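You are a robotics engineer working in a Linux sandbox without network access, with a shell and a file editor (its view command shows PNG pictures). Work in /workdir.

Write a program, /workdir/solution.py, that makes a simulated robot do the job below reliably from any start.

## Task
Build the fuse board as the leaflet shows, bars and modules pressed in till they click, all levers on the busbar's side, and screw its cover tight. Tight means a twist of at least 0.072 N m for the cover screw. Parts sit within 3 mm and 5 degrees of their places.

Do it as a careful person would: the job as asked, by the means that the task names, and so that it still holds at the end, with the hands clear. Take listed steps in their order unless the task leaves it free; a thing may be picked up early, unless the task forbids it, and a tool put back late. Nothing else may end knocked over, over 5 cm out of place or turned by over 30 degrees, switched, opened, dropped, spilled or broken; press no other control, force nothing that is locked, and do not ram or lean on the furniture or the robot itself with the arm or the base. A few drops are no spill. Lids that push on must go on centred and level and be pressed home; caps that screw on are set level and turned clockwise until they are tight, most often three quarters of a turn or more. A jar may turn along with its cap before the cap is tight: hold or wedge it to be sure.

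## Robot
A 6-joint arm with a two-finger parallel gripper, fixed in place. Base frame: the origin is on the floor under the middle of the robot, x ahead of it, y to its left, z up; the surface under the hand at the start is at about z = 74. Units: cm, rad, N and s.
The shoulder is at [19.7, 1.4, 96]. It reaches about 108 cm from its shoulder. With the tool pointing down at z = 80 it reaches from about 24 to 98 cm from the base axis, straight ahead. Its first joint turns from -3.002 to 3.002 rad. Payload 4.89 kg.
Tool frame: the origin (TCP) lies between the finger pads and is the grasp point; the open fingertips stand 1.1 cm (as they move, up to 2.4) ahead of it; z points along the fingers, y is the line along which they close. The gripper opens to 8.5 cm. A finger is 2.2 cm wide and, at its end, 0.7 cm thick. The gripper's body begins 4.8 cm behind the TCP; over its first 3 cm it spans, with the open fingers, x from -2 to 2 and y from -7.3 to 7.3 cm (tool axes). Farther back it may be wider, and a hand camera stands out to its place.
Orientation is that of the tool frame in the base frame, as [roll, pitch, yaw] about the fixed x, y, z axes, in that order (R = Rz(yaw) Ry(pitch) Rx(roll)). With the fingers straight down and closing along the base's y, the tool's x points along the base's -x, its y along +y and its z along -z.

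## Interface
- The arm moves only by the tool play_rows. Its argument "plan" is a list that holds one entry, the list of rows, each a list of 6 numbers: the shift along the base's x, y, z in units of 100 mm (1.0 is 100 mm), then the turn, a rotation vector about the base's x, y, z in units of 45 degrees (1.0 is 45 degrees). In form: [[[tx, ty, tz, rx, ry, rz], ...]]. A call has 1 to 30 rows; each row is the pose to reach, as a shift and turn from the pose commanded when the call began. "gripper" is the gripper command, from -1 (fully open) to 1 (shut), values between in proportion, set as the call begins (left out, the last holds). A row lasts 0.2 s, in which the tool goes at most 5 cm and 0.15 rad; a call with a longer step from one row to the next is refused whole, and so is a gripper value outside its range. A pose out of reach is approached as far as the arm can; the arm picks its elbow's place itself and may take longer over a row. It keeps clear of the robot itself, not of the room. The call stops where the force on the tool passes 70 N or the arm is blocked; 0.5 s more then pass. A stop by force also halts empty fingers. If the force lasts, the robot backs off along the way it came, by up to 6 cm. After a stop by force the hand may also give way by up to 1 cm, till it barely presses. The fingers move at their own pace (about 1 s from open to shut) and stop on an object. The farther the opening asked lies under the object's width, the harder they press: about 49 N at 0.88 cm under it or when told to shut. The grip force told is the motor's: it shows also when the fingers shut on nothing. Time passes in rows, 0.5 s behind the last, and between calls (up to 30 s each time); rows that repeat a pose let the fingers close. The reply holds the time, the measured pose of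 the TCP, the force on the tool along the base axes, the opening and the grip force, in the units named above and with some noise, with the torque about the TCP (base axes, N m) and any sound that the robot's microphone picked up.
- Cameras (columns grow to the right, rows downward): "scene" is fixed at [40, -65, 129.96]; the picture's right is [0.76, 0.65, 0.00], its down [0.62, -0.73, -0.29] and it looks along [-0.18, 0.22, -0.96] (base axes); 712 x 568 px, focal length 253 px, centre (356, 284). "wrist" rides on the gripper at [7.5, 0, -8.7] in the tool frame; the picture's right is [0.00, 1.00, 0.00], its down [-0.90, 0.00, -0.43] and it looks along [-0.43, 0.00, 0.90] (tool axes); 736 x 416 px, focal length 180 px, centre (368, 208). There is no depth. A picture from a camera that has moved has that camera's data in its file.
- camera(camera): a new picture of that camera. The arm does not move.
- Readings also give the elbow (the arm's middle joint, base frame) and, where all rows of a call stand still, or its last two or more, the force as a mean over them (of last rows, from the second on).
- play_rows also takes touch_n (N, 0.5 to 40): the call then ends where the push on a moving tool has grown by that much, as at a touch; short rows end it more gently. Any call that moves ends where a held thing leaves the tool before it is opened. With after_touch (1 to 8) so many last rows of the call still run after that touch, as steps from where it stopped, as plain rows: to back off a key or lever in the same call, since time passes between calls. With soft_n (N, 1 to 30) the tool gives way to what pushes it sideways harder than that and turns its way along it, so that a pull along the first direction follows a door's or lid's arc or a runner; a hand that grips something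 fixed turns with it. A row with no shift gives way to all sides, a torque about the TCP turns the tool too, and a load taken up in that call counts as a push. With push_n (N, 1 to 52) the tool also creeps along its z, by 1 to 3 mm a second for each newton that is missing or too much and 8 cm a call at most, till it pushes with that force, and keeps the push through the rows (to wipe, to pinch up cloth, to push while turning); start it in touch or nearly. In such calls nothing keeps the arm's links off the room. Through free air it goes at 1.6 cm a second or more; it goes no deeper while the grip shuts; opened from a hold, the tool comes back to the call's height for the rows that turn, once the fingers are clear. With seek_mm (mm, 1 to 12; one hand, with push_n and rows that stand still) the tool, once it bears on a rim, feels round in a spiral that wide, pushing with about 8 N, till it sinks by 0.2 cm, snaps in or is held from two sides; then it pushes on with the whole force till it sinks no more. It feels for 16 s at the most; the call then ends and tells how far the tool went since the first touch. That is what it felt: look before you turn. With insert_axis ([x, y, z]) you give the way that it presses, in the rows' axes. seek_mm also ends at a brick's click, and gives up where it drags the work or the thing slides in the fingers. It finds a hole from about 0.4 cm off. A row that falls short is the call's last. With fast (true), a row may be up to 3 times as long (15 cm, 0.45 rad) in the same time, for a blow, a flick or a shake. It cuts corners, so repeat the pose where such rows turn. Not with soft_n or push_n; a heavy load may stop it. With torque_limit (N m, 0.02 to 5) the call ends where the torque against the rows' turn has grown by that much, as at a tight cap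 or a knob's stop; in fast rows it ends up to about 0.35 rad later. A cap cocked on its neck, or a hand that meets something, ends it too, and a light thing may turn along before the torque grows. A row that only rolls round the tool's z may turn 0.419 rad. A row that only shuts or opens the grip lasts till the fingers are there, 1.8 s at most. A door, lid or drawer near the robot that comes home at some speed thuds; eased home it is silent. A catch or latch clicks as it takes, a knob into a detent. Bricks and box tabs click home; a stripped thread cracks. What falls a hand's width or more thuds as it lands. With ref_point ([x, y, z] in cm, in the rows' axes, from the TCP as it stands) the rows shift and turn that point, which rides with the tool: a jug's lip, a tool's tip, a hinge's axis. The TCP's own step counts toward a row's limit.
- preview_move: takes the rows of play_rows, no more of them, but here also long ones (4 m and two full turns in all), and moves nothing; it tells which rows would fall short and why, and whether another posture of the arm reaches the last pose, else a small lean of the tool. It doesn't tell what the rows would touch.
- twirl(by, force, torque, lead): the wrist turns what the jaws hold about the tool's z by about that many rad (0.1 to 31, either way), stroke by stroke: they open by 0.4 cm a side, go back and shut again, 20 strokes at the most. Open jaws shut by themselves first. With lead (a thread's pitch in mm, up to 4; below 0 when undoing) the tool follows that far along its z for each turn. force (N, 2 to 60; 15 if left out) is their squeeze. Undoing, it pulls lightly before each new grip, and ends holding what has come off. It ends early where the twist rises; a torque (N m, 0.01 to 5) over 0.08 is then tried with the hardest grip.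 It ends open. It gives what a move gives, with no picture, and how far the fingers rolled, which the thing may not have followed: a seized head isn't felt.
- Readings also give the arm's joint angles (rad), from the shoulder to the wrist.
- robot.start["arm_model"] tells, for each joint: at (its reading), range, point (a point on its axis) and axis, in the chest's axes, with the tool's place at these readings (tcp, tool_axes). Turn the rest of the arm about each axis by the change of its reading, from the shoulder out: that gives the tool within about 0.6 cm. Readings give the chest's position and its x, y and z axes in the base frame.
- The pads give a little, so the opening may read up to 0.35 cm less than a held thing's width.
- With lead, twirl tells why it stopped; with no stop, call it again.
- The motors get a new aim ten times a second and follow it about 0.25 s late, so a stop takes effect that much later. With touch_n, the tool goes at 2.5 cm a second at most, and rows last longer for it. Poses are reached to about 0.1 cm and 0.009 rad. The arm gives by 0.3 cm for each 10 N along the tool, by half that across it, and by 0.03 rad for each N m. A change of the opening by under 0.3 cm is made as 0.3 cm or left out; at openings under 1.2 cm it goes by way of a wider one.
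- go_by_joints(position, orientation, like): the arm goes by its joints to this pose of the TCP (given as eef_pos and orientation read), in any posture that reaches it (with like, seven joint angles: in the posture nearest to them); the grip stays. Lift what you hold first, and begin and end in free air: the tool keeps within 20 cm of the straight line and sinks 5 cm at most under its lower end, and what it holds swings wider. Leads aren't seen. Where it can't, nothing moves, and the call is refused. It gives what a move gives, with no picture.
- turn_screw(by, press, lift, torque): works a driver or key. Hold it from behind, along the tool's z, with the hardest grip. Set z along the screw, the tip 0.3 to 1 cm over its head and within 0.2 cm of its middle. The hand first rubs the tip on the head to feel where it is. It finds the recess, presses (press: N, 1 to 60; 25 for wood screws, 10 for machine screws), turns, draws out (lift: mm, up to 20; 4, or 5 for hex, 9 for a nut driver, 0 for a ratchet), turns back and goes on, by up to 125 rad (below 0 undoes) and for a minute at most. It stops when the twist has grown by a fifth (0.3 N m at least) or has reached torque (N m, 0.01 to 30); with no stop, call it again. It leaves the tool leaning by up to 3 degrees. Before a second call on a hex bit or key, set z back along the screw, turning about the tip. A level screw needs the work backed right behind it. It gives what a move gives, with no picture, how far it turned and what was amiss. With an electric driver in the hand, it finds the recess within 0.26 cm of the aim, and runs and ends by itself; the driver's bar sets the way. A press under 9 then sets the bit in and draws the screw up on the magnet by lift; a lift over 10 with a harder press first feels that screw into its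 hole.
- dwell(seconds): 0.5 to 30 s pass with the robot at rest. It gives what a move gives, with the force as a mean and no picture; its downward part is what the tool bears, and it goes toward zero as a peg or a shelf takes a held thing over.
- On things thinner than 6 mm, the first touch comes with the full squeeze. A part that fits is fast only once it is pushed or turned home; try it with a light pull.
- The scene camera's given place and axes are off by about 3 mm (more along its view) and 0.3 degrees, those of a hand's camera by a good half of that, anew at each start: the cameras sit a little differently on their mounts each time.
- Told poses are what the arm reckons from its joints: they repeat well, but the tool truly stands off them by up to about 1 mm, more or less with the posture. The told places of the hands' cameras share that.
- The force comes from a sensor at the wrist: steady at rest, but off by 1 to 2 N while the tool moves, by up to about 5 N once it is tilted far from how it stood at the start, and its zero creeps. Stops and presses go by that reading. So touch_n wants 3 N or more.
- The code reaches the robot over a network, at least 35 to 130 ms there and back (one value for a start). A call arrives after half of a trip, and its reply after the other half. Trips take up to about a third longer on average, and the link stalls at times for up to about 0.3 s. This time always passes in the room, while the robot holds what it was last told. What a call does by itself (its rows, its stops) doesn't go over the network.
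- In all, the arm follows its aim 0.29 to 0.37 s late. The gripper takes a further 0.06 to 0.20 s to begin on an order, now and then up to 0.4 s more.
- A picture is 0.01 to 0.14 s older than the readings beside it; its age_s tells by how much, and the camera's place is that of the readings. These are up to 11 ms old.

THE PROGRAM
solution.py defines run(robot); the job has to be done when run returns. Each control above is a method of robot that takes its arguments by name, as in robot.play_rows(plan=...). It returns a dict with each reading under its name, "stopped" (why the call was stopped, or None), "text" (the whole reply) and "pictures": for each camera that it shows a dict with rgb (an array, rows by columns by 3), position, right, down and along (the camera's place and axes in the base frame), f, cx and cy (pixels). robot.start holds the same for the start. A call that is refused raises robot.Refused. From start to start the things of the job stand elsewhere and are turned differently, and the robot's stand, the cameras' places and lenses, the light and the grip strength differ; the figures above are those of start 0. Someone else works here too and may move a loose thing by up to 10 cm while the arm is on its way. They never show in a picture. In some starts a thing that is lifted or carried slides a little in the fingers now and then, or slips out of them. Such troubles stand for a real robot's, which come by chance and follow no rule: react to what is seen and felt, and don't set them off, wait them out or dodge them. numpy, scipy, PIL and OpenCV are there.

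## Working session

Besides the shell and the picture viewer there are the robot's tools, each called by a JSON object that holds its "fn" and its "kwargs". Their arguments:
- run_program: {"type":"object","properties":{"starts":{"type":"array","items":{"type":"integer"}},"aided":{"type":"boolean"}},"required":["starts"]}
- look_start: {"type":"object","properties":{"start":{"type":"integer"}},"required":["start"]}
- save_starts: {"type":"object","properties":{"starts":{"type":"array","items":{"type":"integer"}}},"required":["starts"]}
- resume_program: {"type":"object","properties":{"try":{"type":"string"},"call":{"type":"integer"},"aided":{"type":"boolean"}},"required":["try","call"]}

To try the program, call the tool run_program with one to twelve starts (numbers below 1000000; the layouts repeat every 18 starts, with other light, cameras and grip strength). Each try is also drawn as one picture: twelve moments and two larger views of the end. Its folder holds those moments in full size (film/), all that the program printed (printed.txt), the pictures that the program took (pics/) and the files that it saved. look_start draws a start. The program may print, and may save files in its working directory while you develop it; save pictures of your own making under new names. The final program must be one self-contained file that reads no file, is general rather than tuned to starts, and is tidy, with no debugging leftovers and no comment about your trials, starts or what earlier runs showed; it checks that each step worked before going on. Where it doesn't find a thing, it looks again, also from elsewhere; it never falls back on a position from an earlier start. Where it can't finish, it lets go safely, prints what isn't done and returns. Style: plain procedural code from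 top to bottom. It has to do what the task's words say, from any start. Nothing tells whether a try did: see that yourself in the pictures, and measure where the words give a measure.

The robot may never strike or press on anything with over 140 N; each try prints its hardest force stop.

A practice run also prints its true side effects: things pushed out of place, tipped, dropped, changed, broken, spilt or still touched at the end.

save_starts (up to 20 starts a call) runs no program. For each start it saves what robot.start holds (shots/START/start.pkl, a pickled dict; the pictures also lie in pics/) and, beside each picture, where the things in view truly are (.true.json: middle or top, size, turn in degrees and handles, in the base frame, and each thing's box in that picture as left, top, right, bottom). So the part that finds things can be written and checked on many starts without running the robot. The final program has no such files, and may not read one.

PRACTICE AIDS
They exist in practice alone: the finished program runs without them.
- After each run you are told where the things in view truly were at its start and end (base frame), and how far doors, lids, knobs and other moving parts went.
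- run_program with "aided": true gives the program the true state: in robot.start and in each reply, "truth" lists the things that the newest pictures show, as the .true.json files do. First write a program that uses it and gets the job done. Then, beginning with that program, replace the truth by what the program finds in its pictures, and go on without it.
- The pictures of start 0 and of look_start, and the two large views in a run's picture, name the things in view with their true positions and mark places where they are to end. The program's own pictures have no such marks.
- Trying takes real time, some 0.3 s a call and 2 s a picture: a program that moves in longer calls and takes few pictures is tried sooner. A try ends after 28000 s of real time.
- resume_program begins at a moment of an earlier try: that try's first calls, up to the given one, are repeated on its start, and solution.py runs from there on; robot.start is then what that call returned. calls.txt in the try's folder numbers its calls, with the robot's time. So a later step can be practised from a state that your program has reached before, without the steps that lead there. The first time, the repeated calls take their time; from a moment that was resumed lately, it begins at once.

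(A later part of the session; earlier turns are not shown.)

```bash
cd /workdir; cat src/b_arm.py; cat src/z_run.py
```

```text
# ---------------------------------------------------------------- the arm and its hand

UPPER_ARM, FOREARM, WRIST_SIDE, WRIST_OUT, TOOL_LENGTH = 42.5, 39.2, 13.4, 10.0, 24.2
JOINT_LOW = np.array([-1.84, -1.6, 0.22, -1.1, 0.22, -2.98])
JOINT_HIGH = np.array([2.9, 1.9, 2.75, 4.7, 2.45, 2.98])
FLIP = np.diag([-1.0, 1.0, -1.0])
FULL_OPENING, NEARLY_SHUT = 8.52, 0.35
PAD = 1.1
SPRING = 0.03
CAMERA = np.array([7.5, 0.0, -8.7])


def joints_for(T):
    """The six joint angles that put the tool at T (one pose or many), the elbow up; the arm is straight where T is too far."""
    x, y, z = np.moveaxis(T[..., :3, 3] - TOOL_LENGTH * T[..., :3, 2] - arm.base, -1, 0)
    out = np.sqrt(np.maximum(x ** 2 + y ** 2 - WRIST_SIDE ** 2, 1.0))
    q1 = np.arctan2(y, x) - np.arctan2(WRIST_SIDE, out)
    R = np.moveaxis(T[..., :3, :3] @ FLIP, (-2, -1), (0, 1))
    ahead, aside = np.cos(q1) * R[0] + np.sin(q1) * R[1], np.cos(q1) * R[1] - np.sin(q1) * R[0]
    pitch, roll, q6 = np.arctan2(ahead[2], R[2, 2]), -np.arcsin(np.clip(aside[2], -1, 1)), -np.arctan2(aside[0], aside[1])
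    out, high = out - WRIST_OUT * np.cos(pitch), z + WRIST_OUT * np.sin(pitch)
    q3 = np.arccos(np.clip((out ** 2 + high ** 2 - UPPER_ARM ** 2 - FOREARM ** 2) / (2 * UPPER_ARM * FOREARM), -1, 1))
    q2 = np.arctan2(out, high) - np.arctan2(FOREARM * np.sin(q3), UPPER_ARM + FOREARM * np.cos(q3))
    return np.stack([q1, q2, q3, q2 + q3 - pitch, np.pi / 2 - roll, q6], -1)


def links_at(q):
    """Frames of the forearm's end, of the wrist's middle and of the tool at these joint angles."""
    d = np.degrees(q)
    forearm = (pose(place=arm.base) @ spin(2, d[0]) @ spin(1, d[1]) @ shift(z=UPPER_ARM)
               @ spin(1, d[2]) @ shift(z=FOREARM))
    wrist = forearm @ spin(1, -d[3]) @ shift(y=WRIST_SIDE)
    return forearm, wrist, wrist @ shift(x=WRIST_OUT) @ spin(0, 90 - d[4]) @ pose(FLIP) @ spin(2, d[5]) @ shift(z=TOOL_LENGTH)


def reachable(T):
    q = joints_for(T)
    return ((q > JOINT_LOW) & (q < JOINT_HIGH)).all(-1)


def strain(T):
    """Grows as the joints near their limits or a posture at which the arm has fallen short, and as the tool leans."""
    q = joints_for(T)
    barred = sum(abs(q - posture).max(-1) < 0.4 for posture in arm.barred)
    return np.exp(-3 * np.minimum(q - JOINT_LOW, JOINT_HIGH - q)).sum(-1) + 5 * barred + 1 + T[..., 2, 2]


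def fingertip(opening):
    """How far the fingertips stand ahead of the TCP."""
    return np.sqrt(5.715 ** 2 - ((opening - 1.1) / 2) ** 2) - 3.255


def pads(opening):
    y, z = opening / 2, fingertip(opening)
    return solids([[(-PAD, s * y, z - 3.75), (PAD, s * (y + 0.7), z)] for s in (-1, 1)])


@lru_cache(maxsize=200)
def hand(opening):
    """The gripper's outline in the tool frame."""
    y, z = opening / 2, fingertip(opening)
    bounds = [[(-2, -4.2, -10.3), (2, 4.2, -7)], [(-2, -2.5, -7), (2, 2.5, -4.8)],
              [(-5.7, -1.8, -13.2), (-3, 1.8, -8.4)], [(3, -0.8, -13.6), (7.5, 0.8, -11)]]
    parts = [pads(opening), solids([(-1.75, -1.8, -3.4), (1.75, 1.8, -0.1)], pose(place=CAMERA) @ spin(1, -25.5))]
    parts += [solids([(-3.9, -1.6, -29), (3.9, 1.6, -10.2)], spin(2, a)) for a in (0, 45, 90, 135)]
    for s in (-1, 1):
        bounds += [[(-0.8, s * y, z - 3.9), (0.8, s * (y + 1.25), z - 0.6)]]
        knuckle, elbow = (y + 2.2, z - 5.0), (5.9 + 0.6 * min(opening / 4, 1), -7.0 - 0.31 * opening)
        for start, end, half_x, half in (((1.3, -7.8), (y + 0.75, z - 4.3), 2.0, 0.6), (knuckle, elbow, 1.3, 0.85),
                                         ((y + 0.8, z - 4.7), knuckle, 1.3, 0.7), ((3.1, -8.4), elbow, 1.0, 0.85)):
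            way = np.subtract(end, start) * (s, 1)
            along = shift(0, s * start[0], start[1]) @ spin(0, heading(way))
            parts.append(solids([(-half_x, -half, -half), (half_x, np.linalg.norm(way) + half, half)], along))
    return np.vstack(parts + [solids(bounds)])


def arm_outline(T):
    forearm, wrist, _ = links_at(joints_for(T))
    return np.vstack([solids([(-4, -5.5, -FOREARM), (4, 7, 4)], forearm), solids([(-5.5, -7, -4), (14, 4, 4)], wrist)])


def tool_down(place, camera_heading):
    """The tool pointing straight down, with its camera on the side given in degrees."""
    return pose(place=place) @ spin(2, camera_heading + 180) @ pose(FLIP)


def note(reply):
    arm.reply = reply
    arm.at = pose(Rotation.from_euler("xyz", reply["orientation"]).as_matrix(), reply["eef_pos"])
    arm.opening = reply["gripper_width"]
    arm.force = np.array(reply.get("mean force", reply["contact_force"]))
    arm.heard += " ".join(line for line in reply["text"].splitlines() if line.startswith("heard"))


def play(poses, **options):
    """Moves the tool through the poses, one to a row. Returns whether it got to the last one."""
    for first in range(0, len(poses), 30):
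        part = poses[first:first + 30]
        rows = [np.r_[(T[:3, 3] - arm.aim[:3, 3]) / 10, rotation_vector(T[:3, :3] @ arm.aim[:3, :3].T) / (np.pi / 4)].tolist()
                for T in part]
        try:
            note(arm.robot.play_rows(plan=[rows], **options))
        except arm.robot.Refused as refusal:
            raise Trouble(f"a move was refused: {refusal}")
        if arm.reply["stopped"] or "out of reach" in arm.reply["text"]:
            arm.aim = arm.at
            if arm.held and "left the tool" in str(arm.reply["stopped"]):
                arm.slipped = True
                check_hold()
            return False
        arm.aim = part[-1]
    return True


def line(A, B, step=4.0):
    way, turn = B[:3, 3] - A[:3, 3], rotation_vector(B[:3, :3] @ A[:3, :3].T)
    count = max(1, int(np.ceil(max(np.linalg.norm(way) / step, np.linalg.norm(turn) / 0.12))))
    return [pose(rotation_matrix(turn * k / count) @ A[:3, :3], A[:3, 3] + way * k / count) for k in range(1, count + 1)]


def glide(T, step=4.0):
    return play(line(arm.aim, T, step) + [T])


def settle(T):
    """Brings the tool to T in free air. The arm moves in steps of 1 mm and half a degree; a greater miss is taken out."""
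    for _ in range(3):
        glide(T, 1.0)
        if abs(arm.at - T)[:3, 3].max() < 0.085 and np.degrees(abs(rotation_vector(arm.at[:3, :3] @ T[:3, :3].T))).max() < 0.35:
            return
        arm.aim = arm.at


def feel(T, newtons=5.0, step=0.4):
    """Moves slowly to T. Returns whether the tool touched something on its way."""
    start = arm.aim[:3, 3]
    if play(line(arm.aim, T, step), touch_n=newtons):
        return False
    if "row's line" in arm.reply["text"]:
        way = unit(T[:3, 3] - start)
        arm.aim = pose(T[:3, :3], start + way * (way @ (arm.at[:3, 3] - start)))
    return True


def set_opening(opening, rows=1):
    play([arm.aim] * rows, gripper=float(np.clip(1 - 2 * opening / FULL_OPENING, -1, 1)))


def grasping_outline():
    """The hand with what it holds, in the tool frame."""
    return np.vstack([hand(arm.opening), arm.load])


def above(T, outline, level):
    """T raised till the outline, given in the tool frame, and the wrist are over the level."""
    return raised(T, max(0.0, level - min(lowest(moved(T, outline)), lowest(arm_outline(T)))))


def hover(T):
    """T raised till the hand and its load pass over everything."""
    return above(T, grasping_outline(), free_level())


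def route(A, B):
    """Poses from A up over everything, across by the joints, and down to B."""
    outline, level = grasping_outline(), free_level()
    tall = np.vstack([NO_BOXES] + [moved(t.pose, t.kind.bulk) for t in world.things if t.kind is LEAFLET])

    def inside(T):
        for _ in range(20):
            if joints_for(T)[2] > JOINT_LOW[2] and gap(np.vstack([moved(T, outline), arm_outline(T)]), tall) >= 3:
                break
            T = shift(*1.5 * unit((arm.base - T[:3, 3]) * (1, 1, 0))) @ T
        return T

    first, last = above(A, outline, level), above(B, outline, level)
    start, end = joints_for(first), joints_for(last)
    count = int(np.ceil(abs(end - start).max() / 0.1))
    corners = [inside(above(links_at(start + (end - start) * k / count)[2], outline, level)) for k in range(1, count)]
    poses = []
    for corner in [first, first] + corners + [last, last, B]:
        poses += line(poses[-1] if poses else A, corner)
    return poses


def travel(T):
    """Takes the tool and its load to T by way of free air."""
    if not play(route(arm.aim, T)):
        arm.barred += [joints_for(T)]
        raise Trouble("the arm was stopped on its way: " + str(arm.reply["stopped"] or "out of reach"))


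def begin(robot):
    arm.robot, arm.heard, arm.barred = robot, "", []
    hold(None, None)
    list_grasps()
    arm.base = np.array(robot.start["chest position"]) + 6 * np.array(robot.start["chest axes"][0])
    note(robot.start)
    arm.aim = arm.at
    world.bench, world.headroom, world.things, world.gone, world.album, world.home = 74.0, 20.0, [], [], [], None
    world.whim, world.dice = 0.0, np.random.default_rng(0)
    world.mount = {"wrist": np.eye(4), "scene": np.eye(4)}
    world.tints = {"wrist": [], "scene": []}
    world.views = [view_of(camera, picture) for camera, picture in robot.start["pictures"].items()]
    swing = np.degrees(-1.5 - joints_for(arm.at)[0])
    if swing > 0:
        play([swung(arm.aim, arm.base, a) for a in np.linspace(0, swing, int(swing / 3) + 2)[1:]])


def persist(job, *details):
    """Does a job, trying again in a slightly different way after each trouble. Returns whether it got done."""
    for attempt in range(8):
        world.whim = 0.3 * attempt
        try:
            if attempt:
                recover()
            if attempt < 7:
                job(*details)
                return True
        except Trouble as trouble:
            print(f"Trouble: {trouble}.")
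    return False


def run(robot):
    begin(robot)
    jobs = [("finding the parts", survey)]
    for step in STEPS:
        name = f"fitting the {step.kind.name}"
        jobs += [(name, picture_case), (name, set_screw if step.kind is SCREW else install, step)]
    name = "tightening the screws"
    jobs += [(name, picture_case), (name, tighten, STEPS[-2:]), ("putting the screwdriver back", put_back)]
    while jobs and persist(*jobs[0][1:]):
        del jobs[0]
    if jobs:
        print("Not done: " + ", ".join(dict.fromkeys(name for name, *_ in jobs)) + ".")
    else:
        print("The fuse board is built, its cover is screwed tight, and the screwdriver is back in its place.")
```

```bash
cd /workdir; for d in runs/04[1-8]*; do [ -f $d/log.txt ] || continue; sed 's/  */ /g' $d/log.txt | awk -v d=$(basename $d) '/plan .*screw last/ && !/driver/ {match($0,/back \[[^]]*\]/); b=substr($0,RSTART,RLENGTH); match($0,/q \[[^]]*\]/); q=substr($0,RSTART,RLENGTH)} /touch/ {t=$3" z"$7} /pick TROUBLE.*missed the .*screw$/ {print d, "MISS", b, t} /pick .*screw w/ {print d, "OK", b, t, $0}' ; done | cut -c1-150 | head -150
```

```text
041_start72 OK back [-0.99 0. 0.17] 0.26 z2.36  738 pick screw w 0.88 grip 43.8
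041_start72 OK back [-0.38 -0. 0.92] 0.3 z2.18  763 pick screw w 0.88 grip 43.9
041_start72 OK back [-0.77 0. 0.64] 0.23 z2.55  899 pick screw w 0.88 grip 44.0
041_start72 OK back [-0.38 -0. 0.92] 0.3 z2.18  924 pick screw w 0.88 grip 43.3
041_start72 OK back [-0.38 -0. 0.92] 0.31 z2.19 1051 pick screw w 0.88 grip 43.4
041_start74 OK back [-0.99 -0. 0.17] 0.29 z2.39  913 pick screw w 0.87 grip 46.6
041_start74 OK back [-0.38 -0. 0.92] 0.32 z2.2  937 pick screw w 0.87 grip 46.7
041_start74 OK back [-0.99 -0. 0.17] 0.3 z2.4  963 pick screw w 0.87 grip 47.1
041_start74 OK back [-0.38 -0. 0.92] 0.34 z2.22  987 pick screw w 0.87 grip 46.9
041_start79 OK back [-0.99 -0. 0.17] 0.32 z2.42  762 pick screw w 0.89 grip 42.5
041_start79 MISS back [-0.38 -0. 0.92] 0.36 z2.24
041_start79 OK back [-0.99 -0. 0.17] 0.33 z2.43  803 pick screw w 0.89 grip 42.9
041_start79 OK back [-0.38 -0. 0.92] 0.42 z2.3  827 pick screw w 0.89 grip 43.0
041_start79 OK back [-0.99 -0. 0.17] 0.32 z2.42  854 pick screw w 0.93 grip 42.8
041_start79 OK back [-0.38 -0. 0.92] 0.34 z2.22  879 pick screw w 0.89 grip 42.5
041_start80 OK back [-0.38 -0. 0.92] 0.3 z2.18  776 pick screw w 0.87 grip 43.0
041_start80 OK back [-0.77 -0. 0.64] 0.31 z2.63  803 pick screw w 0.87 grip 42.8
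041_start80 OK back [-0.38 -0. 0.92] 0.31 z2.19  827 pick screw w 0.87 grip 42.9
041_start82 OK back [-0.38 -0. 0.92] 0.34 z2.22  859 pick screw w 0.84 grip 47.3
041_start82 OK back [-0.99 0. 0.17] 0.27 z2.37  887 pick screw w 0.88 grip 46.9
041_start82 OK back [-0.38 -0. 0.92] 0.31 z2.19  912 pick screw w 0.88 grip 46.7
041_start82 MISS back [-0.99 -0. 0.17] 0.26 z2.36
041_start82 MISS back [-0.99 -0. 0.17] 0.28 z2.38
041_start83 OK back [-0.38 -0. 0.92] 0.34 z2.22  906 pick screw w 0.88 grip 71.6
041_start83 OK back [-0.99 0. 0.17] 0.32 z2.42  941 pick screw w 0.88 grip 71.4
041_start83 OK back [-0.38 -0. 0.92] 0.35 z2.23  967 pick screw w 0.88 grip 71.4
042_start99 OK back [-0.33 -0. 0.94] 0.36 z2.15  487 pick screw w 0.86 grip 66.0
042_start99 OK back [-0.99 -0. 0.17] 0.28 z2.38  534 pick screw w 0.86 grip 66.1
042_start99 OK back [-0.28 -0. 0.96] 0.34 z2.05  559 pick screw w 0.86 grip 65.7
043_start105 OK back [-0.28 -0. 0.96] 0.39 z2.1 1889 pick screw w 0.88 grip 47.4
043_start105 MISS back [-0.28 -0. 0.96] 0.34 z2.05
043_start105 MISS back [-0.28 -0. 0.96] 0.4 z2.11
043_start105 OK back [-0.99 0. 0.17] 0.39 z2.49 2203 pick screw w 0.88 grip 48.5
043_start105 OK back [-0.28 -0. 0.96] 0.4 z2.11 2227 pick screw w 0.88 grip 49.1
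044_start54 OK back [-0.99 0. 0.17] 0.29 z2.39 1087 pick screw w 0.9 grip 18.0
044_start54 OK back [-0.28 -0. 0.96] 0.3 z2.01 1113 pick screw w 0.9 grip 29.3
044_start54 OK back [-0.99 0. 0.17] 0.28 z2.38 1166 pick screw w 0.9 grip 27.7
044_start54 OK back [-0.28 -0. 0.96] 0.29 z2.0 1192 pick screw w 0.9 grip 28.5
045_start110 OK back [-0.99 -0. 0.17] 0.25 z2.35  928 pick screw w 0.9 grip 43.6
045_start110 OK back [-0.28 -0. 0.96] 0.28 z1.99  952 pick screw w 0.9 grip 36.5
045_start110 OK back [-0.99 -0. 0.17] 0.27 z2.37  996 pick screw w 0.9 grip 41.7
045_start110 OK back [-0.28 -0. 0.96] 0.27 z1.98 1020 pick screw w 0.9 grip 44.1
045_start114 OK back [-0.99 0. 0.17] 0.34 z2.44  983 pick screw w 0.87 grip 41.9
045_start114 OK back [-0.28 -0. 0.96] 0.32 z2.03 1008 pick screw w 0.87 grip 42.6
045_start114 OK back [-0.99 -0. 0.17] 0.34 z2.44 1053 pick screw w 0.87 grip 42.0
045_start114 OK back [-0.28 -0. 0.96] 0.35 z2.06 1079 pick screw w 0.87 grip 44.3
045_start117 OK back [-0.33 -0. 0.94] 0.32 z2.11 1673 pick screw w 0.86 grip 26.0
045_start117 OK back [-0.99 -0. 0.17] 0.27 z2.37 1717 pick screw w 0.86 grip 43.8
045_start117 OK back [-0.28 -0. 0.96] 0.29 z2.0 1744 pick screw w 0.86 grip 43.2
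046_start120 OK back [-0.99 -0. 0.17] 0.28 z2.38 1221 pick screw w 0.88 grip 40.9
046_start120 OK back [-0.28 -0. 0.96] 0.36 z2.07 1246 pick screw w 0.88 grip 22.5
046_start120 OK back [-0.99 -0. 0.17] 0.29 z2.39 1354 pick screw w 0.88 grip 40.5
046_start120 OK back [-0.99 -0. 0.17] 0.28 z2.38 1395 pick screw w 0.88 grip 39.5
046_start120 OK back [-0.28 -0. 0.96] 0.34 z2.05 1420 pick screw w 0.88 grip 42.5
046_start121 OK back [-0.99 0. 0.17] 0.28 z2.38  884 pick screw w 0.88 grip 34.7
046_start121 OK back [-0.28 -0. 0.96] 0.32 z2.03  911 pick screw w 0.88 grip 34.9
046_start121 OK back [-0.99 -0. 0.17] 0.28 z2.38  955 pick screw w 0.88 grip 33.9
046_start121 OK back [-0.28 -0. 0.96] 0.32 z2.03  979 pick screw w 0.88 grip 35.4
046_start122 OK back [-0.99 -0. 0.17] 0.29 z2.39  914 pick screw w 0.88 grip 34.0
046_start122 OK back [-0.28 -0. 0.96] 0.33 z2.04  940 pick screw w 0.88 grip 30.3
046_start123 OK back [-0.28 -0. 0.96] 0.33 z2.04  994 pick screw w 0.88 grip 29.7
046_start123 OK back [-0.99 -0. 0.17] 0.31 z2.41 1038 pick screw w 0.88 grip 51.8
046_start123 OK back [-0.28 -0. 0.96] 0.34 z2.05 1063 pick screw w 0.88 grip 30.1
046_start124 OK back [-0.99 0. 0.17] 0.28 z2.38 1079 pick screw w 0.88 grip 26.5
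046_start124 OK back [-0.28 -0. 0.96] 0.29 z2.0 1103 pick screw w 0.88 grip 40.5
046_start124 OK back [-0.99 -0. 0.17] 0.3 z2.4 1148 pick screw w 0.88 grip 23.4
046_start124 OK back [-0.28 -0. 0.96] 0.31 z2.02 1172 pick screw w 0.88 grip 40.5
046_start125 OK back [-0.99 -0. 0.17] 0.28 z2.38 1004 pick screw w 0.9 grip 48.4
046_start125 OK back [-0.33 -0. 0.94] 0.35 z2.14 1090 pick screw w 0.9 grip 49.5
046_start127 OK back [-0.99 0. 0.17] 0.33 z2.43  914 pick screw w 0.86 grip 33.5
046_start127 OK back [-0.28 -0. 0.96] 0.36 z2.07  940 pick screw w 0.86 grip 26.7
046_start127 OK back [-0.99 -0. 0.17] 0.32 z2.42 1002 pick screw w 0.86 grip 29.1
046_start127 OK back [-0.28 -0. 0.96] 0.36 z2.07 1028 pick screw w 0.86 grip 29.1
046_start129 OK back [-0.99 -0. 0.17] 0.36 z2.46 1400 pick screw w 0.88 grip 24.2
046_start129 OK back [-0.28 -0. 0.96] 0.35 z2.06 1424 pick screw w 0.88 grip 37.9
046_start131 OK back [-0.33 -0. 0.94] 0.38 z2.17 1068 pick screw w 0.88 grip 42.0
046_start131 OK back [-0.28 -0. 0.96] 0.36 z2.07 1111 pick screw w 0.88 grip 20.2
046_start133 OK back [-0.99 -0. 0.17] 0.3 z2.4  858 pick screw w 0.89 grip 38.8
046_start133 OK back [-0.28 -0. 0.96] 0.34 z2.05  882 pick screw w 0.89 grip 23.2
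046_start133 OK back [-0.99 -0. 0.17] 0.31 z2.41  926 pick screw w 0.89 grip 23.6
046_start133 OK back [-0.28 -0. 0.96] 0.33 z2.04  950 pick screw w 0.89 grip 21.2
048_start126 OK back [-0.99 0. 0.17] 0.28 z2.38  994 pick screw w 0.87 grip 39.2
048_start126 MISS back [-0.28 -0. 0.96] 0.32 z2.03
048_start126 OK back [-0.28 -0. 0.96] 0.31 z2.02 1047 pick screw w 0.87 grip 19.4
048_start126 OK back [-0.99 0. 0.17] 0.28 z2.38 1092 pick screw w 0.87 grip 25.5
048_start126 OK back [-0.28 -0. 0.96] 0.31 z2.02 1119 pick screw w 0.87 grip 22.3
048_start128 OK back [-0.99 -0. 0.17] 0.3 z2.4 1001 pick screw w 0.88 grip 40.5
048_start128 OK back [-0.28 -0. 0.96] 0.33 z2.04 1042 pick screw w 0.88 grip 35.7
048_start128 OK back [-0.99 -0. 0.17] 0.27 z2.37 1086 pick screw w 0.88 grip 39.9
048_start128 OK back [-0.28 -0. 0.96] 0.32 z2.03 1112 pick screw w 0.88 grip 38.0
048_start130 OK back [-0.99 -0. 0.17] 0.33 z2.43 1241 pick screw w 0.88 grip 44.2
048_start130 OK back [-0.28 -0. 0.96] 0.32 z2.03 1265 pick screw w 0.88 grip 25.6
048_start130 OK back [-0.94 0. -0.35] 0.34 z2.66 1324 pick screw w 0.88 grip 42.2
048_start130 MISS back [-0.28 -0. 0.96] 0.35 z2.06
048_start130 MISS back [-0.28 -0. 0.96] 0.33 z2.04
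048_start130 OK back [-0.28 -0. 0.96] 0.33 z2.04 1408 pick screw w 0.88 grip 26.0
048_start132 OK back [-0.99 0. 0.17] 0.27 z2.37  920 pick screw w 0.88 grip 41.2
048_start132 OK back [-0.28 -0. 0.96] 0.29 z2.0  945 pick screw w 0.88 grip 25.5
048_start132 OK back [-0.99 -0. 0.17] 0.28 z2.38  990 pick screw w 0.88 grip 26.2
048_start132 OK back [-0.28 -0. 0.96] 0.32 z2.03 1014 pick screw w 0.88 grip 41.9
048_start134 OK back [-0.99 -0. 0.17] 0.29 z2.39  901 pick screw w 0.88 grip 42.7
048_start134 OK back [-0.28 -0. 0.96] 0.31 z2.02  926 pick screw w 0.88 grip 36.4
048_start134 OK back [-0.99 -0. 0.17] 0.3 z2.4 1167 pick screw w 0.88 grip 38.8
048_start134 OK back [-0.28 -0. 0.96] 0.32 z2.03 1191 pick screw w 0.88 grip 37.6
048_start135 OK back [-0.33 -0. 0.94] 0.32 z2.11  936 pick screw w 0.89 grip 32.7
048_start135 OK back [-0.99 -0. 0.17] 0.3 z2.4  980 pick screw w 0.89 grip 35.9
048_start135 OK back [-0.99 -0. 0.17] 0.32 z2.42 1023 pick screw w 0.89 grip 35.8
048_start135 OK back [-0.28 -0. 0.96] 0.34 z2.05 1048 pick screw w 0.89 grip 32.6
048_start136 OK back [-0.99 -0. 0.17] 0.26 z2.36 1038 pick screw w 0.88 grip 33.1
048_start136 MISS back [-0.28 -0. 0.96] 0.3 z2.01
048_start136 MISS back [-0.28 -0. 0.96] 0.29 z2.0
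048_start136 MISS back [-0.28 -0. 0.96] 0.31 z2.02
048_start136 MISS back [-0.28 -0. 0.96] 0.3 z2.01
048_start136 OK back [-0.99 0. 0.17] 0.26 z2.36 1181 pick screw w 0.88 grip 32.6
048_start136 MISS back [-0.28 -0. 0.96] 0.28 z1.99
048_start136 OK back [-0.99 0. 0.17] 0.23 z2.33 1236 pick screw w 0.88 grip 32.7
048_start136 MISS back [-0.28 -0. 0.96] 0.3 z2.01
048_start136 MISS back [-0.28 -0. 0.96] 0.28 z1.99
048_start140 OK back [-0.99 -0. 0.17] 0.29 z2.39  900 pick screw w 0.86 grip 37.1
048_start140 MISS back [-0.28 -0. 0.96] 0.34 z2.05
048_start140 MISS back [-0.28 -0. 0.96] 0.34 z2.05
048_start140 OK back [-0.33 -0. 0.94] 0.36 z2.15  981 pick screw w 0.86 grip 43.1
048_start140 OK back [-0.99 -0. 0.17] 0.3 z2.4 1027 pick screw w 0.86 grip 38.0
048_start140 MISS back [-0.28 -0. 0.96] 0.32 z2.03
048_start140 MISS back [-0.28 -0. 0.96] 0.34 z2.05
048_start140 MISS back [-0.28 -0. 0.96] 0.32 z2.03
048_start140 OK back [-0.99 0. 0.17] 0.32 z2.42 1138 pick screw w 0.94 grip 40.8
048_start140 MISS back [-0.28 -0. 0.96] 0.35 z2.06
048_start140 OK back [-0.99 0. 0.17] 0.3 z2.4 1191 pick screw w 0.86 grip 33.6
048_start140 MISS back [-0.28 -0. 0.96] 0.33 z2.04
048_start140 MISS back [-0.28 -0. 0.96] 0.34 z2.05
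048_start140 OK back [-0.94 -0. -0.35] 0.3 z2.62 1274 pick screw w 0.94 grip 41.8
048_start140 MISS back [-0.28 -0. 0.96] 0.34 z2.05
048_start143 OK back [-0.99 -0. 0.17] 0.28 z2.38 1275 pick screw w 0.89 grip 28.6
048_start143 OK back [-0.28 -0. 0.96] 0.33 z2.04 1300 pick screw w 0.89 grip 18.1
048_start143 OK back [-0.77 0. 0.64] 0.27 z2.59 1395 pick screw w 0.89 grip 28.6
048_start143 OK back [-0.28 -0. 0.96] 0.34 z2.05 1420 pick screw w 0.89 grip 29.6
048_start147 OK back [-0.99 -0. 0.17] 0.34 z2.44 1036 pick screw w 0.89 grip 27.8
048_start147 OK back [-0.28 -0. 0.96] 0.36 z2.07 1060 pick screw w 0.89 grip 26.1
048_start147 OK back [-0.99 -0. 0.17] 0.35 z2.45 1106 pick screw w 0.89 grip 27.4
048_start147 OK back [-0.28 -0. 0.96] 0.35 z2.06 1131 pick screw w 0.89 grip 25.6
```

```bash
cd /workdir; cat src/h_fit.py; grep -n "SCREW" src/c_parts.py
```

```text
# ---------------------------------------------------------------- fitting the parts

def step_of(kind, place, turns, rim, clicks=True, beside=0.0):
    """A part's place in the case, the turns about it that are as good, and how much higher the part rests when it misses its seat.
    Down to the height beside, it keeps a little off its neighbour."""
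    return Record(kind=kind, site=shift(*place), turns=turns, rim=rim, clicks=clicks, beside=beside)


EITHER_WAY = (0, 180)
COVER_TOP, SCREW_X = 7.7, 11.7
STEPS = [step_of(BUSBAR, (-1.8, -6.42, 3.25), EITHER_WAY, 0.45),
         step_of(NEUTRAL_BAR, (5.6, 6.6, 3.25), EITHER_WAY, 0.45),
         step_of(EARTH_BAR, (-5.6, 6.6, 3.25), EITHER_WAY, 0.45),
         *[step_of(ENTRY, (x, 9.865, 4.0), EITHER_WAY, 2.9, clicks=False) for x in (6, -6)],
         *[step_of(kind, (x, 0, 2.5), [0], 0.54, beside=1.2) for kind, x in (
             (MAIN_SWITCH, 8.12), (LEAKAGE_SWITCH, 4.53), (ORANGE_BREAKER, 1.85), (ORANGE_BREAKER, 0.05), (BLUE_BREAKER, -1.75),
             (BLUE_BREAKER, -3.55), (GREEN_BREAKER, -5.35), (GREEN_BREAKER, -7.15))],
         step_of(BLANK, (-9.0, 0, 2.5), EITHER_WAY, 0.54, beside=2.6),
         step_of(COVER, (0, 0, 6.6), [0], 0.6, clicks=False),
         *[step_of(SCREW, (x, 0, COVER_TOP + 1.0), range(0, 360, 15), 0.6, clicks=False) for x in (SCREW_X, -SCREW_X)]]
TAPS = sorted(((0.13 * (i + j % 2 / 2), 0.11 * j) for i in range(-4, 4) for j in range(-3, 4)), key=lambda o: np.hypot(*o))[:31]


def along_case(T, x, y=0.0):
    return shift(*world.case.pose[:3, :2] @ (x, y)) @ T


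def tap(T, newtons):
    """Takes the held thing over the tool pose T and lowers it till it touches. Gives the height reached."""
    settle(raised(T, arm.aim[2, 3] - T[2, 3]))
    feel(raised(T, -0.6), newtons, 0.1)
    check_hold()
    return height_over(T)


def press(most, depth=0.8):
    """Grips hard and pushes down step by step, till it clicks or the force or the depth is reached, then eases off."""
    set_opening(0, 4)
    start, force = arm.at, arm.force[2]
    while arm.force[2] - force < most and height_over(start) > -depth and not clicked():
        if not play([raised(arm.aim, -0.2)] * 3):
            break
    glide(raised(arm.aim, max(0, height_over(arm.aim) - 0.05)), 0.3)


def clicked():
    return "snap" in arm.heard


def click_in(step, T):
    """Feels for the rim beside the seat, then for a spot where the part sinks under the rim, and presses it there."""
    newtons, start, presses = 9 if step.beside else 4, arm.aim, 0
    for x in (0, -0.1, 0.1, -0.2, 0.2):
        rim = tap(along_case(T, x, 0.5), newtons)
        if rim < step.rim + 0.7:
            break
        glide(raised(arm.aim, start[2, 3] - arm.aim[2, 3]), 0.5)
    else:
        return False
    for dx, y in dict.fromkeys((dx * (not step.beside), y) for dx, y in TAPS):
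        glide(raised(arm.aim, max(rim, step.rim) + 0.35 - height_over(T)), 0.5)
        height = tap(along_case(T, x + dx, y), newtons)
        if height < rim - 0.18:
            press(52)
            presses += 1
        if clicked() or presses == 3:
            break
        rim = max(rim, height) if height < step.rim + 0.3 else rim
    return clicked()


def slide_in(step, T):
    """Feels for a spot where the part sinks into its place, and makes sure that it is all the way down."""
    presses = 0
    if step.kind is not SCREW:
        set_opening(0, 4)
    for x, y in TAPS:
        if tap(along_case(T, x, y), 4) < step.rim and step.kind is not SCREW:
            press(15, height_over(T) + 0.6)
            presses += 1
        if height_over(T) < (-0.15 if step.kind is SCREW else 0.35):
            return True
        if presses == 5:
            break
        glide(raised(arm.aim, max(0.3, step.rim - height_over(T))), 0.5)
    return False


def seat(step, T):
    """Lowers the held part towards the tool pose T and brings it home."""
    start = along_case(T, -0.25 * bool(step.beside))
    settle(raised(start, height_over(T)))
    if feel(raised(start, max(step.beside, step.rim + 1.0))):
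        glide(raised(arm.aim, 0.4))
    if not (click_in if step.clicks else slide_in)(step, T):
        raise Trouble(f"the {step.kind.name} did not go into its place")


def head_height(step):
    """Feels with the fingertips how far the screw at this step's hole stands up from the cover."""
    heights = []
    set_opening(NEARLY_SHUT)
    for y in (5.5, 0):
        place = apply(world.case.pose, (step.site[0, 3], y, COVER_TOP))
        T = tool_down(place + fingertip(NEARLY_SHUT) * UP, heading(arm.base - place))
        travel(raised(T, 2))
        settle(raised(T, 2))
        feel(raised(T, -0.5), 3, 0.08)
        heights.append(height_over(T))
        glide(raised(T, 2), 0.5)
    glide(hover(arm.aim))
    return heights[1] - heights[0]


def screw_stands(step):
    return 0.15 < head_height(step) < 1.05


def sits_in(step, thing):
    """Whether a part lies in its seat already, as it may after a fall."""
    sites = [world.case.pose @ step.site @ spin(2, turn) for turn in step.turns]
    return any(distance(thing.pose, T) < 0.35 and degrees_between(thing.pose, T) < 5 for T in sites)


def carry_in(step, thing):
    """Fetches a part and brings it home in its seat."""
    case = world.case
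    transfer = fetch(thing, [case.pose @ step.site @ spin(2, turn) for turn in step.turns], True)
    site = inverse(case.pose) @ transfer.place
    travel(hover(transfer.place @ inverse(arm.grip)))
    view = look()
    check_grip(view)
    if not refit(case, view):
        raise Trouble("the case is no longer where it was seen")
    seat(step, case.pose @ site @ inverse(arm.grip))
    let_go(transfer.release)


def press_in(thing, grasp):
    """Presses home a part that lies in its seat."""
    pinch(thing, grasp)
    press(52)
    if not clicked():
        raise Trouble(f"the {thing.kind.name} did not click")
    let_go(grasp.opening)


def install(step):
    """Puts a part into its place in the case."""
    case, thing = world.case, thing_of(step.kind)
    if world.whim:
        locate(case)
    if step.clicks and sits_in(step, thing) and np.isfinite((grasp := best_pinch(thing, obstacles(thing))).cost):
        press_in(thing, grasp)
    else:
        carry_in(step, thing)
    forget(thing)
    arm.heard = ""
    blocks = [(colour, bounds + step.site[:3, 3]) for colour, bounds in step.kind.blocks]
    case.kind = kind_of("case", case.kind.blocks + blocks, [UPRIGHT], CASE.grain)


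def set_screw(step):
    """Stands a screw in its hole. After a trouble, feels first whether one has dropped into it."""
    def screws_at_hole():
        return [t for t in world.things if t.kind is SCREW and np.linalg.norm(middle_of(t) - apply(world.case.pose, step.site[:3, 3])) < 2]

    if world.whim:
        locate(world.case)
    if not world.whim or any(abs(t.pose[2, 2]) < 0.5 for t in screws_at_hole()) or not screw_stands(step):
        screw = thing_of(SCREW)
        carry_in(step, screw)
        forget(screw)
        if not screw_stands(step):
            raise Trouble("the screw does not stand in its hole")
    for screw in screws_at_hole():
        forget(screw)
105:SCREW = kind_of("screw", [block(STEEL, 0.02, 0.4, 0.155), block(DULL, 0.02, 0.2, (-1.355, -0.155)),
112:SCREW_STAND = kind_of("screw stand", [block(WOOD, 3.7, 1.7, (0, 1.2)), *mirrored(0, decal(HOLE, around(2, 0.25), 0.25, 1.2))], [UPRIGHT])
```

```bash
cd /workdir; for d in runs/04[3-8]*; do [ -f $d/log.txt ] || continue; sed 's/  */ /g' $d/log.txt | awk -v d=$(basename $d) '/plan .*screw last/ && !/driver/ {match($0,/back \[[^]]*\]/); b=substr($0,RSTART,RLENGTH); match($0,/q \[[^]]*\]/); q=substr($0,RSTART,RLENGTH)} /refit screw/ {r=$0} /pick TROUBLE.*missed the .*screw$/ {if (b ~ /0.9[46]\]/) print d, "MISS", b, r} /pick .*screw w/ {if (b ~ /0.9[46]\]/) print d, "OK", b, r}' ; done | sed 's/refit screw//; s/back //' | cut -c1-170 | grep "_start\(105\|126\|130\|136\|140\|147\|143\)"
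```

```text
043_start105 OK [-0.28 -0. 0.96] 1880  True 0.38 view 383 moved [0. 0.] 0.0 
043_start105 MISS [-0.28 -0. 0.96] 2037  True 0.39 view 417 moved [0. 0.] 0.0 
043_start105 MISS [-0.28 -0. 0.96] 2161  True 0.66 view 441 moved [0. 0.] 0.0 
043_start105 OK [-0.28 -0. 0.96] 2218  True 0.14 view 450 moved [0. 0.] 0.0 
048_start126 MISS [-0.28 -0. 0.96] 1009  True 0.74 view 175 moved [0. 0.] 0.0 
048_start126 OK [-0.28 -0. 0.96] 1038  True 0.69 view 178 moved [0. 0.] 0.0 
048_start126 OK [-0.28 -0. 0.96] 1109  True 0.36 view 188 moved [0. 0.] 0.0 
048_start130 OK [-0.28 -0. 0.96] 1256  True 0.5 view 240 moved [0. 0.] 0.0 
048_start130 MISS [-0.28 -0. 0.96] 1341  True 0.49 view 250 moved [0. 0.] 0.0 
048_start130 MISS [-0.28 -0. 0.96] 1370  True 0.45 view 253 moved [0. 0.] 0.0 
048_start130 OK [-0.28 -0. 0.96] 1399  True 0.47 view 256 moved [0. 0.] 0.0 
048_start136 MISS [-0.28 -0. 0.96] 1054  True 0.43 view 182 moved [0. 0.] 0.0 
048_start136 MISS [-0.28 -0. 0.96] 1082  True 0.83 view 185 moved [0. 0.] 0.0 
048_start136 MISS [-0.28 -0. 0.96] 1111  True 0.81 view 188 moved [0. 0.] 0.0 
048_start136 MISS [-0.28 -0. 0.96] 1141  True 0.83 view 191 moved [0. 0.] 0.0 
048_start136 MISS [-0.28 -0. 0.96] 1197  True 0.78 view 197 moved [0. 0.] 0.0 
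048_start136 MISS [-0.28 -0. 0.96] 1252  True 0.8 view 203 moved [0. 0.] 0.0 
048_start136 MISS [-0.28 -0. 0.96] 1280  True 0.83 view 206 moved [0. 0.] 0.0 
048_start140 MISS [-0.28 -0. 0.96]  915  True 0.6 view 157 moved [0. 0.] 0.0 
048_start140 MISS [-0.28 -0. 0.96]  944  True 0.71 view 160 moved [0. 0.] 0.0 
048_start140 OK [-0.33 -0. 0.94]  972  True 0.66 view 163 moved [0. 0.] 0.0 
048_start140 MISS [-0.28 -0. 0.96] 1044  True 0.21 view 173 moved [0. 0.] 0.0 
048_start140 MISS [-0.28 -0. 0.96] 1073  True 0.79 view 176 moved [0. 0.] 0.0 
048_start140 MISS [-0.28 -0. 0.96] 1101  True 0.84 view 179 moved [0. 0.] 0.0 
048_start140 MISS [-0.28 -0. 0.96] 1153  True 0.66 view 185 moved [0. 0.] 0.0 
048_start140 MISS [-0.28 -0. 0.96] 1206  True 0.66 view 191 moved [0. 0.] 0.0 
048_start140 MISS [-0.28 -0. 0.96] 1235  True 0.82 view 194 moved [0. 0.] 0.0 
048_start140 MISS [-0.28 -0. 0.96] 1290  True 0.66 view 200 moved [0. 0.] 0.0 
048_start143 OK [-0.28 -0. 0.96] 1291  True 0.49 view 196 moved [0. 0.] 0.0 
048_start143 OK [-0.28 -0. 0.96] 1411  True 0.5 view 206 moved [0. 0.] 0.0 
048_start147 OK [-0.28 -0. 0.96] 1051  True 0.66 view 174 moved [0. 0.] 0.0 
048_start147 OK [-0.28 -0. 0.96] 1122  True 0.66 view 184 moved [0. 0.] 0.0 
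```

```bash
cd /workdir; sed -n 100,113p src/c_parts.py; cat dev.py | head -70; grep -n "def refit" -A28 src/e_world.py | head -90
```

```text
                [UPRIGHT, spin(1, 90)])
EARTH_BAR, NEUTRAL_BAR = bar("earth bar", GREEN), bar("neutral bar", BLUE)
MAIN_SWITCH, LEAKAGE_SWITCH = module("main switch", 1.78, RED), module("earth leakage switch", 1.78, YELLOW)
ORANGE_BREAKER, BLUE_BREAKER, GREEN_BREAKER = (module(name + " lever breaker", 0.88, colour)
                                               for name, colour in (("orange", ORANGE), ("blue", BLUE), ("green", GREEN)))
SCREW = kind_of("screw", [block(STEEL, 0.02, 0.4, 0.155), block(DULL, 0.02, 0.2, (-1.355, -0.155)),
                          block(UNSEEN, 0.4, 0.4, 0.155), block(UNSEEN, 0.2, 0.2, (-1.355, -0.155))],
                [shift(z=0.42) @ spin(1, 80.5)], 0.15)
DRIVER = kind_of("screwdriver", [
    block(STEEL, 0.02, 0.25, (0, 10.2)), block(YELLOW, 0.02, 1.3, (10.2, 12.7)), block(DARK, 0.02, 1.55, (12.7, 19.2)),
    block(YELLOW, 0.02, 1.4, (19.2, 20.7)), block(UNSEEN, 0.25, 0.25, (0, 10.2)), block(UNSEEN, 1.6, 1.6, (10.2, 20.7))],
    [shift(z=0.535) @ spin(1, 86.9)], 0.32)
SCREW_STAND = kind_of("screw stand", [block(WOOD, 3.7, 1.7, (0, 1.2)), *mirrored(0, decal(HOLE, around(2, 0.25), 0.25, 1.2))], [UPRIGHT])
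LEAFLET = kind_of("leaflet", [block(PALE, 21, (0, 33), (-0.4, 0))], [spin(0, 60)], 1.0)
import glob,pickle,sys,time
import numpy as np
src=''.join(open(f).read() for f in sorted(glob.glob('/workdir/src/*.py')))
exec(compile(src,'solution','exec'),globals())
from view import mont
arm.barred=[]; world.smears=np.zeros((200,120),np.float32); arm.aim=np.eye(4); arm.base=np.array([6,0,96.]); world.bench=74.0; arm.load=NO_BOXES; arm.held=None
RUNS={int(d.split('start')[1])%18:d for d in sorted(glob.glob('/workdir/runs/02[12]_start*')) if len(glob.glob(d+'/snap_c*'))}
KIND={'fuse board case':CASE,'fuse board cover':COVER,'busbar':BUSBAR,'cable entry':ENTRY,'blanking module':BLANK,'earth bar':EARTH_BAR,'neutral bar':NEUTRAL_BAR,'main switch':MAIN_SWITCH,'earth leakage switch':LEAKAGE_SWITCH,'orange lever breaker':ORANGE_BREAKER,'blue lever breaker':BLUE_BREAKER,'green lever breaker':GREEN_BREAKER}
def P(f): return pickle.load(open(f,'rb'))
def V(f,cam='wrist'):
    d=P(f) if isinstance(f,str) else f
    arm.at=pose(Rotation.from_euler('xyz',d['orientation']).as_matrix(),d['eef_pos']); arm.opening=d.get('opening',d.get('gripper_width',8.5))
    return view_of(cam,d['pictures'][cam] if 'pictures' in d else d)
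def reset():
    world.mount={'wrist':np.eye(4),'scene':np.eye(4)}; world.tints={'wrist':[],'scene':[]}; world.bench=74.0; world.gone=[]
reset()
PAL=np.array([(60,110,150),(0,140,255),(0,0,255),(0,255,255),(0,255,0),(255,80,0),(255,255,255),(120,0,120),(0,0,0),(0,150,150),(0,0,0),(0,0,0)],np.float32)
def show(v):
    S=np.stack(v.shades,-1).astype(np.float32)/255
    return np.uint8(np.clip(S@PAL,0,255)*(0.4+0.6*(v.weight>0))[...,None])
def bgr(v): return np.uint8(np.clip(v.rgb,0,255))[:,:,::-1].copy()
def overlay(v,kind,T,others=NO_BOXES,s=4,pad=10):
    pts=apply(T,kind.points); uv=project(v,pts); seen=in_sight(v,pts,np.vstack([moved(T,kind.boxes),others]))
    im=cv2.resize(bgr(v),None,fx=s,fy=s,interpolation=cv2.INTER_CUBIC)
    for u in uv[seen]: cv2.circle(im,(int(((u[0]+.5)*s-.5)*16),int(((u[1]+.5)*s-.5)*16)),14,(255,0,255),-1,cv2.LINE_AA,4)
    lo=np.maximum((uv.min(0)-pad)*s,0).astype(int); hi=((uv.max(0)+pad)*s).astype(int)
    return im[lo[1]:hi[1],lo[0]:hi[0]]
def LV(f,mount=True):
    d=P(f); d['rgb']=cv2.imdecode(d['png'],1); arm.at=d['at']; arm.opening=d['opening']; arm.load=d['load']
    if mount: world.mount['wrist']=d['mount']
    v=view_of(d['cam'],d); v.d=d; return v
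def LS(dr):
    s=P(dr+'/start.pkl'); arm.base=np.array(s['chest position'])+6*np.array(s['chest axes'][0]); arm.load=NO_BOXES
    return s,[V(s,c) for c in s['pictures']]
NAMED={k.name:k for k,_ in STOCK}
def LW(f):
    w=P(f); world.things=[Record(kind=NAMED[t[0]],pose=t[1],score=t[2] if len(t)>2 else 1) for t in w['things']]; world.case=world.things[0]
    world.outline=w['outline']; world.mount['wrist']=w['mount']; world.tints=w['tints']; world.bench=w['bench']; world.headroom=12.0; world.whim=0; world.dice=np.random.default_rng(0)
    if w.get('blocks'): world.case.kind=kind_of('case',w['blocks'],[UPRIGHT],0.5)
    arm.held=None; arm.load=NO_BOXES
    return w
def crop(v,pts,s=4,pad=12):
    uv=project(v,pts); lo=np.maximum(np.int32(uv.min(0)-pad),0); hi=np.int32(uv.max(0)+pad)
    return cv2.resize(bgr(v)[lo[1]:hi[1],lo[0]:hi[0]],None,fx=s,fy=s,interpolation=cv2.INTER_CUBIC)
def cropsh(v,c,pts,s=4,pad=12):
    uv=project(v,pts); lo=np.maximum(np.int32(uv.min(0)-pad),0); hi=np.int32(uv.max(0)+pad)
    return cv2.resize(np.dstack([v.shades[c]]*3)[lo[1]:hi[1],lo[0]:hi[0]],None,fx=s,fy=s,interpolation=cv2.INTER_NEAREST)
def truth(v,name,near=None):
    m=[q for q in v.d['truth'] if name in q['name']]
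    return m[0] if near is None else min(m,key=lambda q:np.linalg.norm(q['centre']-near))
FULL=kind_of('case',CASE.blocks+[(c,b+s.site[:3,3]) for s in STEPS if s.kind is not SCREW for c,b in s.kind.blocks],[UPRIGHT],.5)
def layouts():
    for dr in sorted(glob.glob('/workdir/runs/02[45]_*')):
        reset(); w=LW(dr+'/world.pkl'); s=P(dr+'/start.pkl'); arm.base=np.array(s['chest position'])+6*np.array(s['chest axes'][0])
        yield dr
def sub(f,a,b):
    s=open(f).read(); assert s.count(a)==1,(f,a,s.count(a)); open(f,'w').write(s.replace(a,b))
import re as _re, json
def start_view(dr,cam):
    d=json.load(open(f'{dr}/pics/000_{cam}.json')); d['rgb']=cv2.imread(f'{dr}/pics/000_{cam}.png')[:,:,::-1].copy()
    s=P(f"/workdir/shots/{int(dr.split('start')[1])%18}/start.pkl"); arm.load=NO_BOXES
    arm.at=pose(Rotation.from_euler('xyz',s['orientation']).as_matrix(),s['eef_pos']); arm.opening=8.5
    return view_of(cam,d)
def true_parts(dr):
    n=int(dr.split('start')[1])%18; txt=open('/workdir/starts.txt').read().split('=== start ')[n+1]
    return [(m[0],np.array(eval(m[1])),float(m[2]),float(m[3])) for m in _re.findall(r'\n   ([a-z ]+) (\[.*?\]) \[.*?\] (\S+) (\S+)',txt)]
def surveys(pat=('runs/02[45]_*','runs/033_*','runs/04[1-9]_*','runs/0[5-9][0-9]_*')):
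    """loads each run's survey views into world.views; yields dir and the saved world"""
    for dr in sorted(sum((glob.glob('/workdir/'+p) for p in pat),[])):
        st=sorted(glob.glob(dr+'/state_00*'))
162:def refit(thing, view):
163-    """Corrects a thing's pose from one view. Returns whether it is still where it was thought to be.
164-    Long, thin things keep their place lengthwise."""
165-    kind, known = thing.kind, thing.pose
166-    if kind is SCREW:
167-        return sample(view.shades[STEEL], project(view, apply(known, np.outer([-1.1, -0.8, -0.5, -0.2, 0], UP)))).mean() > 100
168-    T, share = register(kind, [known], [view], np.vstack([obstacles(thing), moved(arm.at, arm.load)]), 0.5)
169-    if share > 0.36:
170-        thing.pose = T @ shift(*(inverse(T) @ known)[:3, 3] * (repeats(kind, T), False, kind is DRIVER))
171-    return share > 0.36 and distance(known, thing.pose) < 0.6
172-
173-
174:def refit_case(views):
175-    """Corrects the case's pose from views of it. Returns whether they bore it out.
176-    Many of its edges would still fit after a push, so it is also sought anew by its colours."""
177-    case, others = world.case, obstacles(world.case)
178-    found = find(case.kind, views, case.pose[:2, 3] - 12, case.pose[:2, 3] + 12, NO_BOXES)
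179-    T, share = register(case.kind, [case.pose] + [T for _, T in found], views, others, 1.0)
180-    if share > 0.3:
181-        case.pose = T
182-    return share > 0.3
183-
184-
185-def confirm(thing, T):
186-    """Looks closely at where a thing is thought to rest. Returns whether it does."""
187-    kind, place = thing.kind, apply(T, thing.kind.middle)
188-    view, least = look_at(place, 15 + kind.radius), 0.15 if kind in (CASE, EARTH_BAR, NEUTRAL_BAR, DRIVER) else 0.33
189-    if view and kind is SCREW:
190-        T = screw_in(view, place, obstacles(thing))
191-    else:
192-        found = find(kind, [view], place[:2] - 3, place[:2] + 3, obstacles(thing)) if view else []
193-        T = found[0][1] if found and found[0][0] > least else None
194-    if T is not None:
195-        thing.pose = T
196-    return T is not None
197-
198-
199-def seek(thing, views, place=np.zeros(3), around_it=300):
200-    """Looks closely at the likeliest spots that the views show for a thing, till it is found."""
201-    low, high = np.clip([place[:2] - around_it, place[:2] + around_it], *bench_bounds(3))
202-    count = 8 if thing.kind is SCREW and around_it > 30 else 4
```

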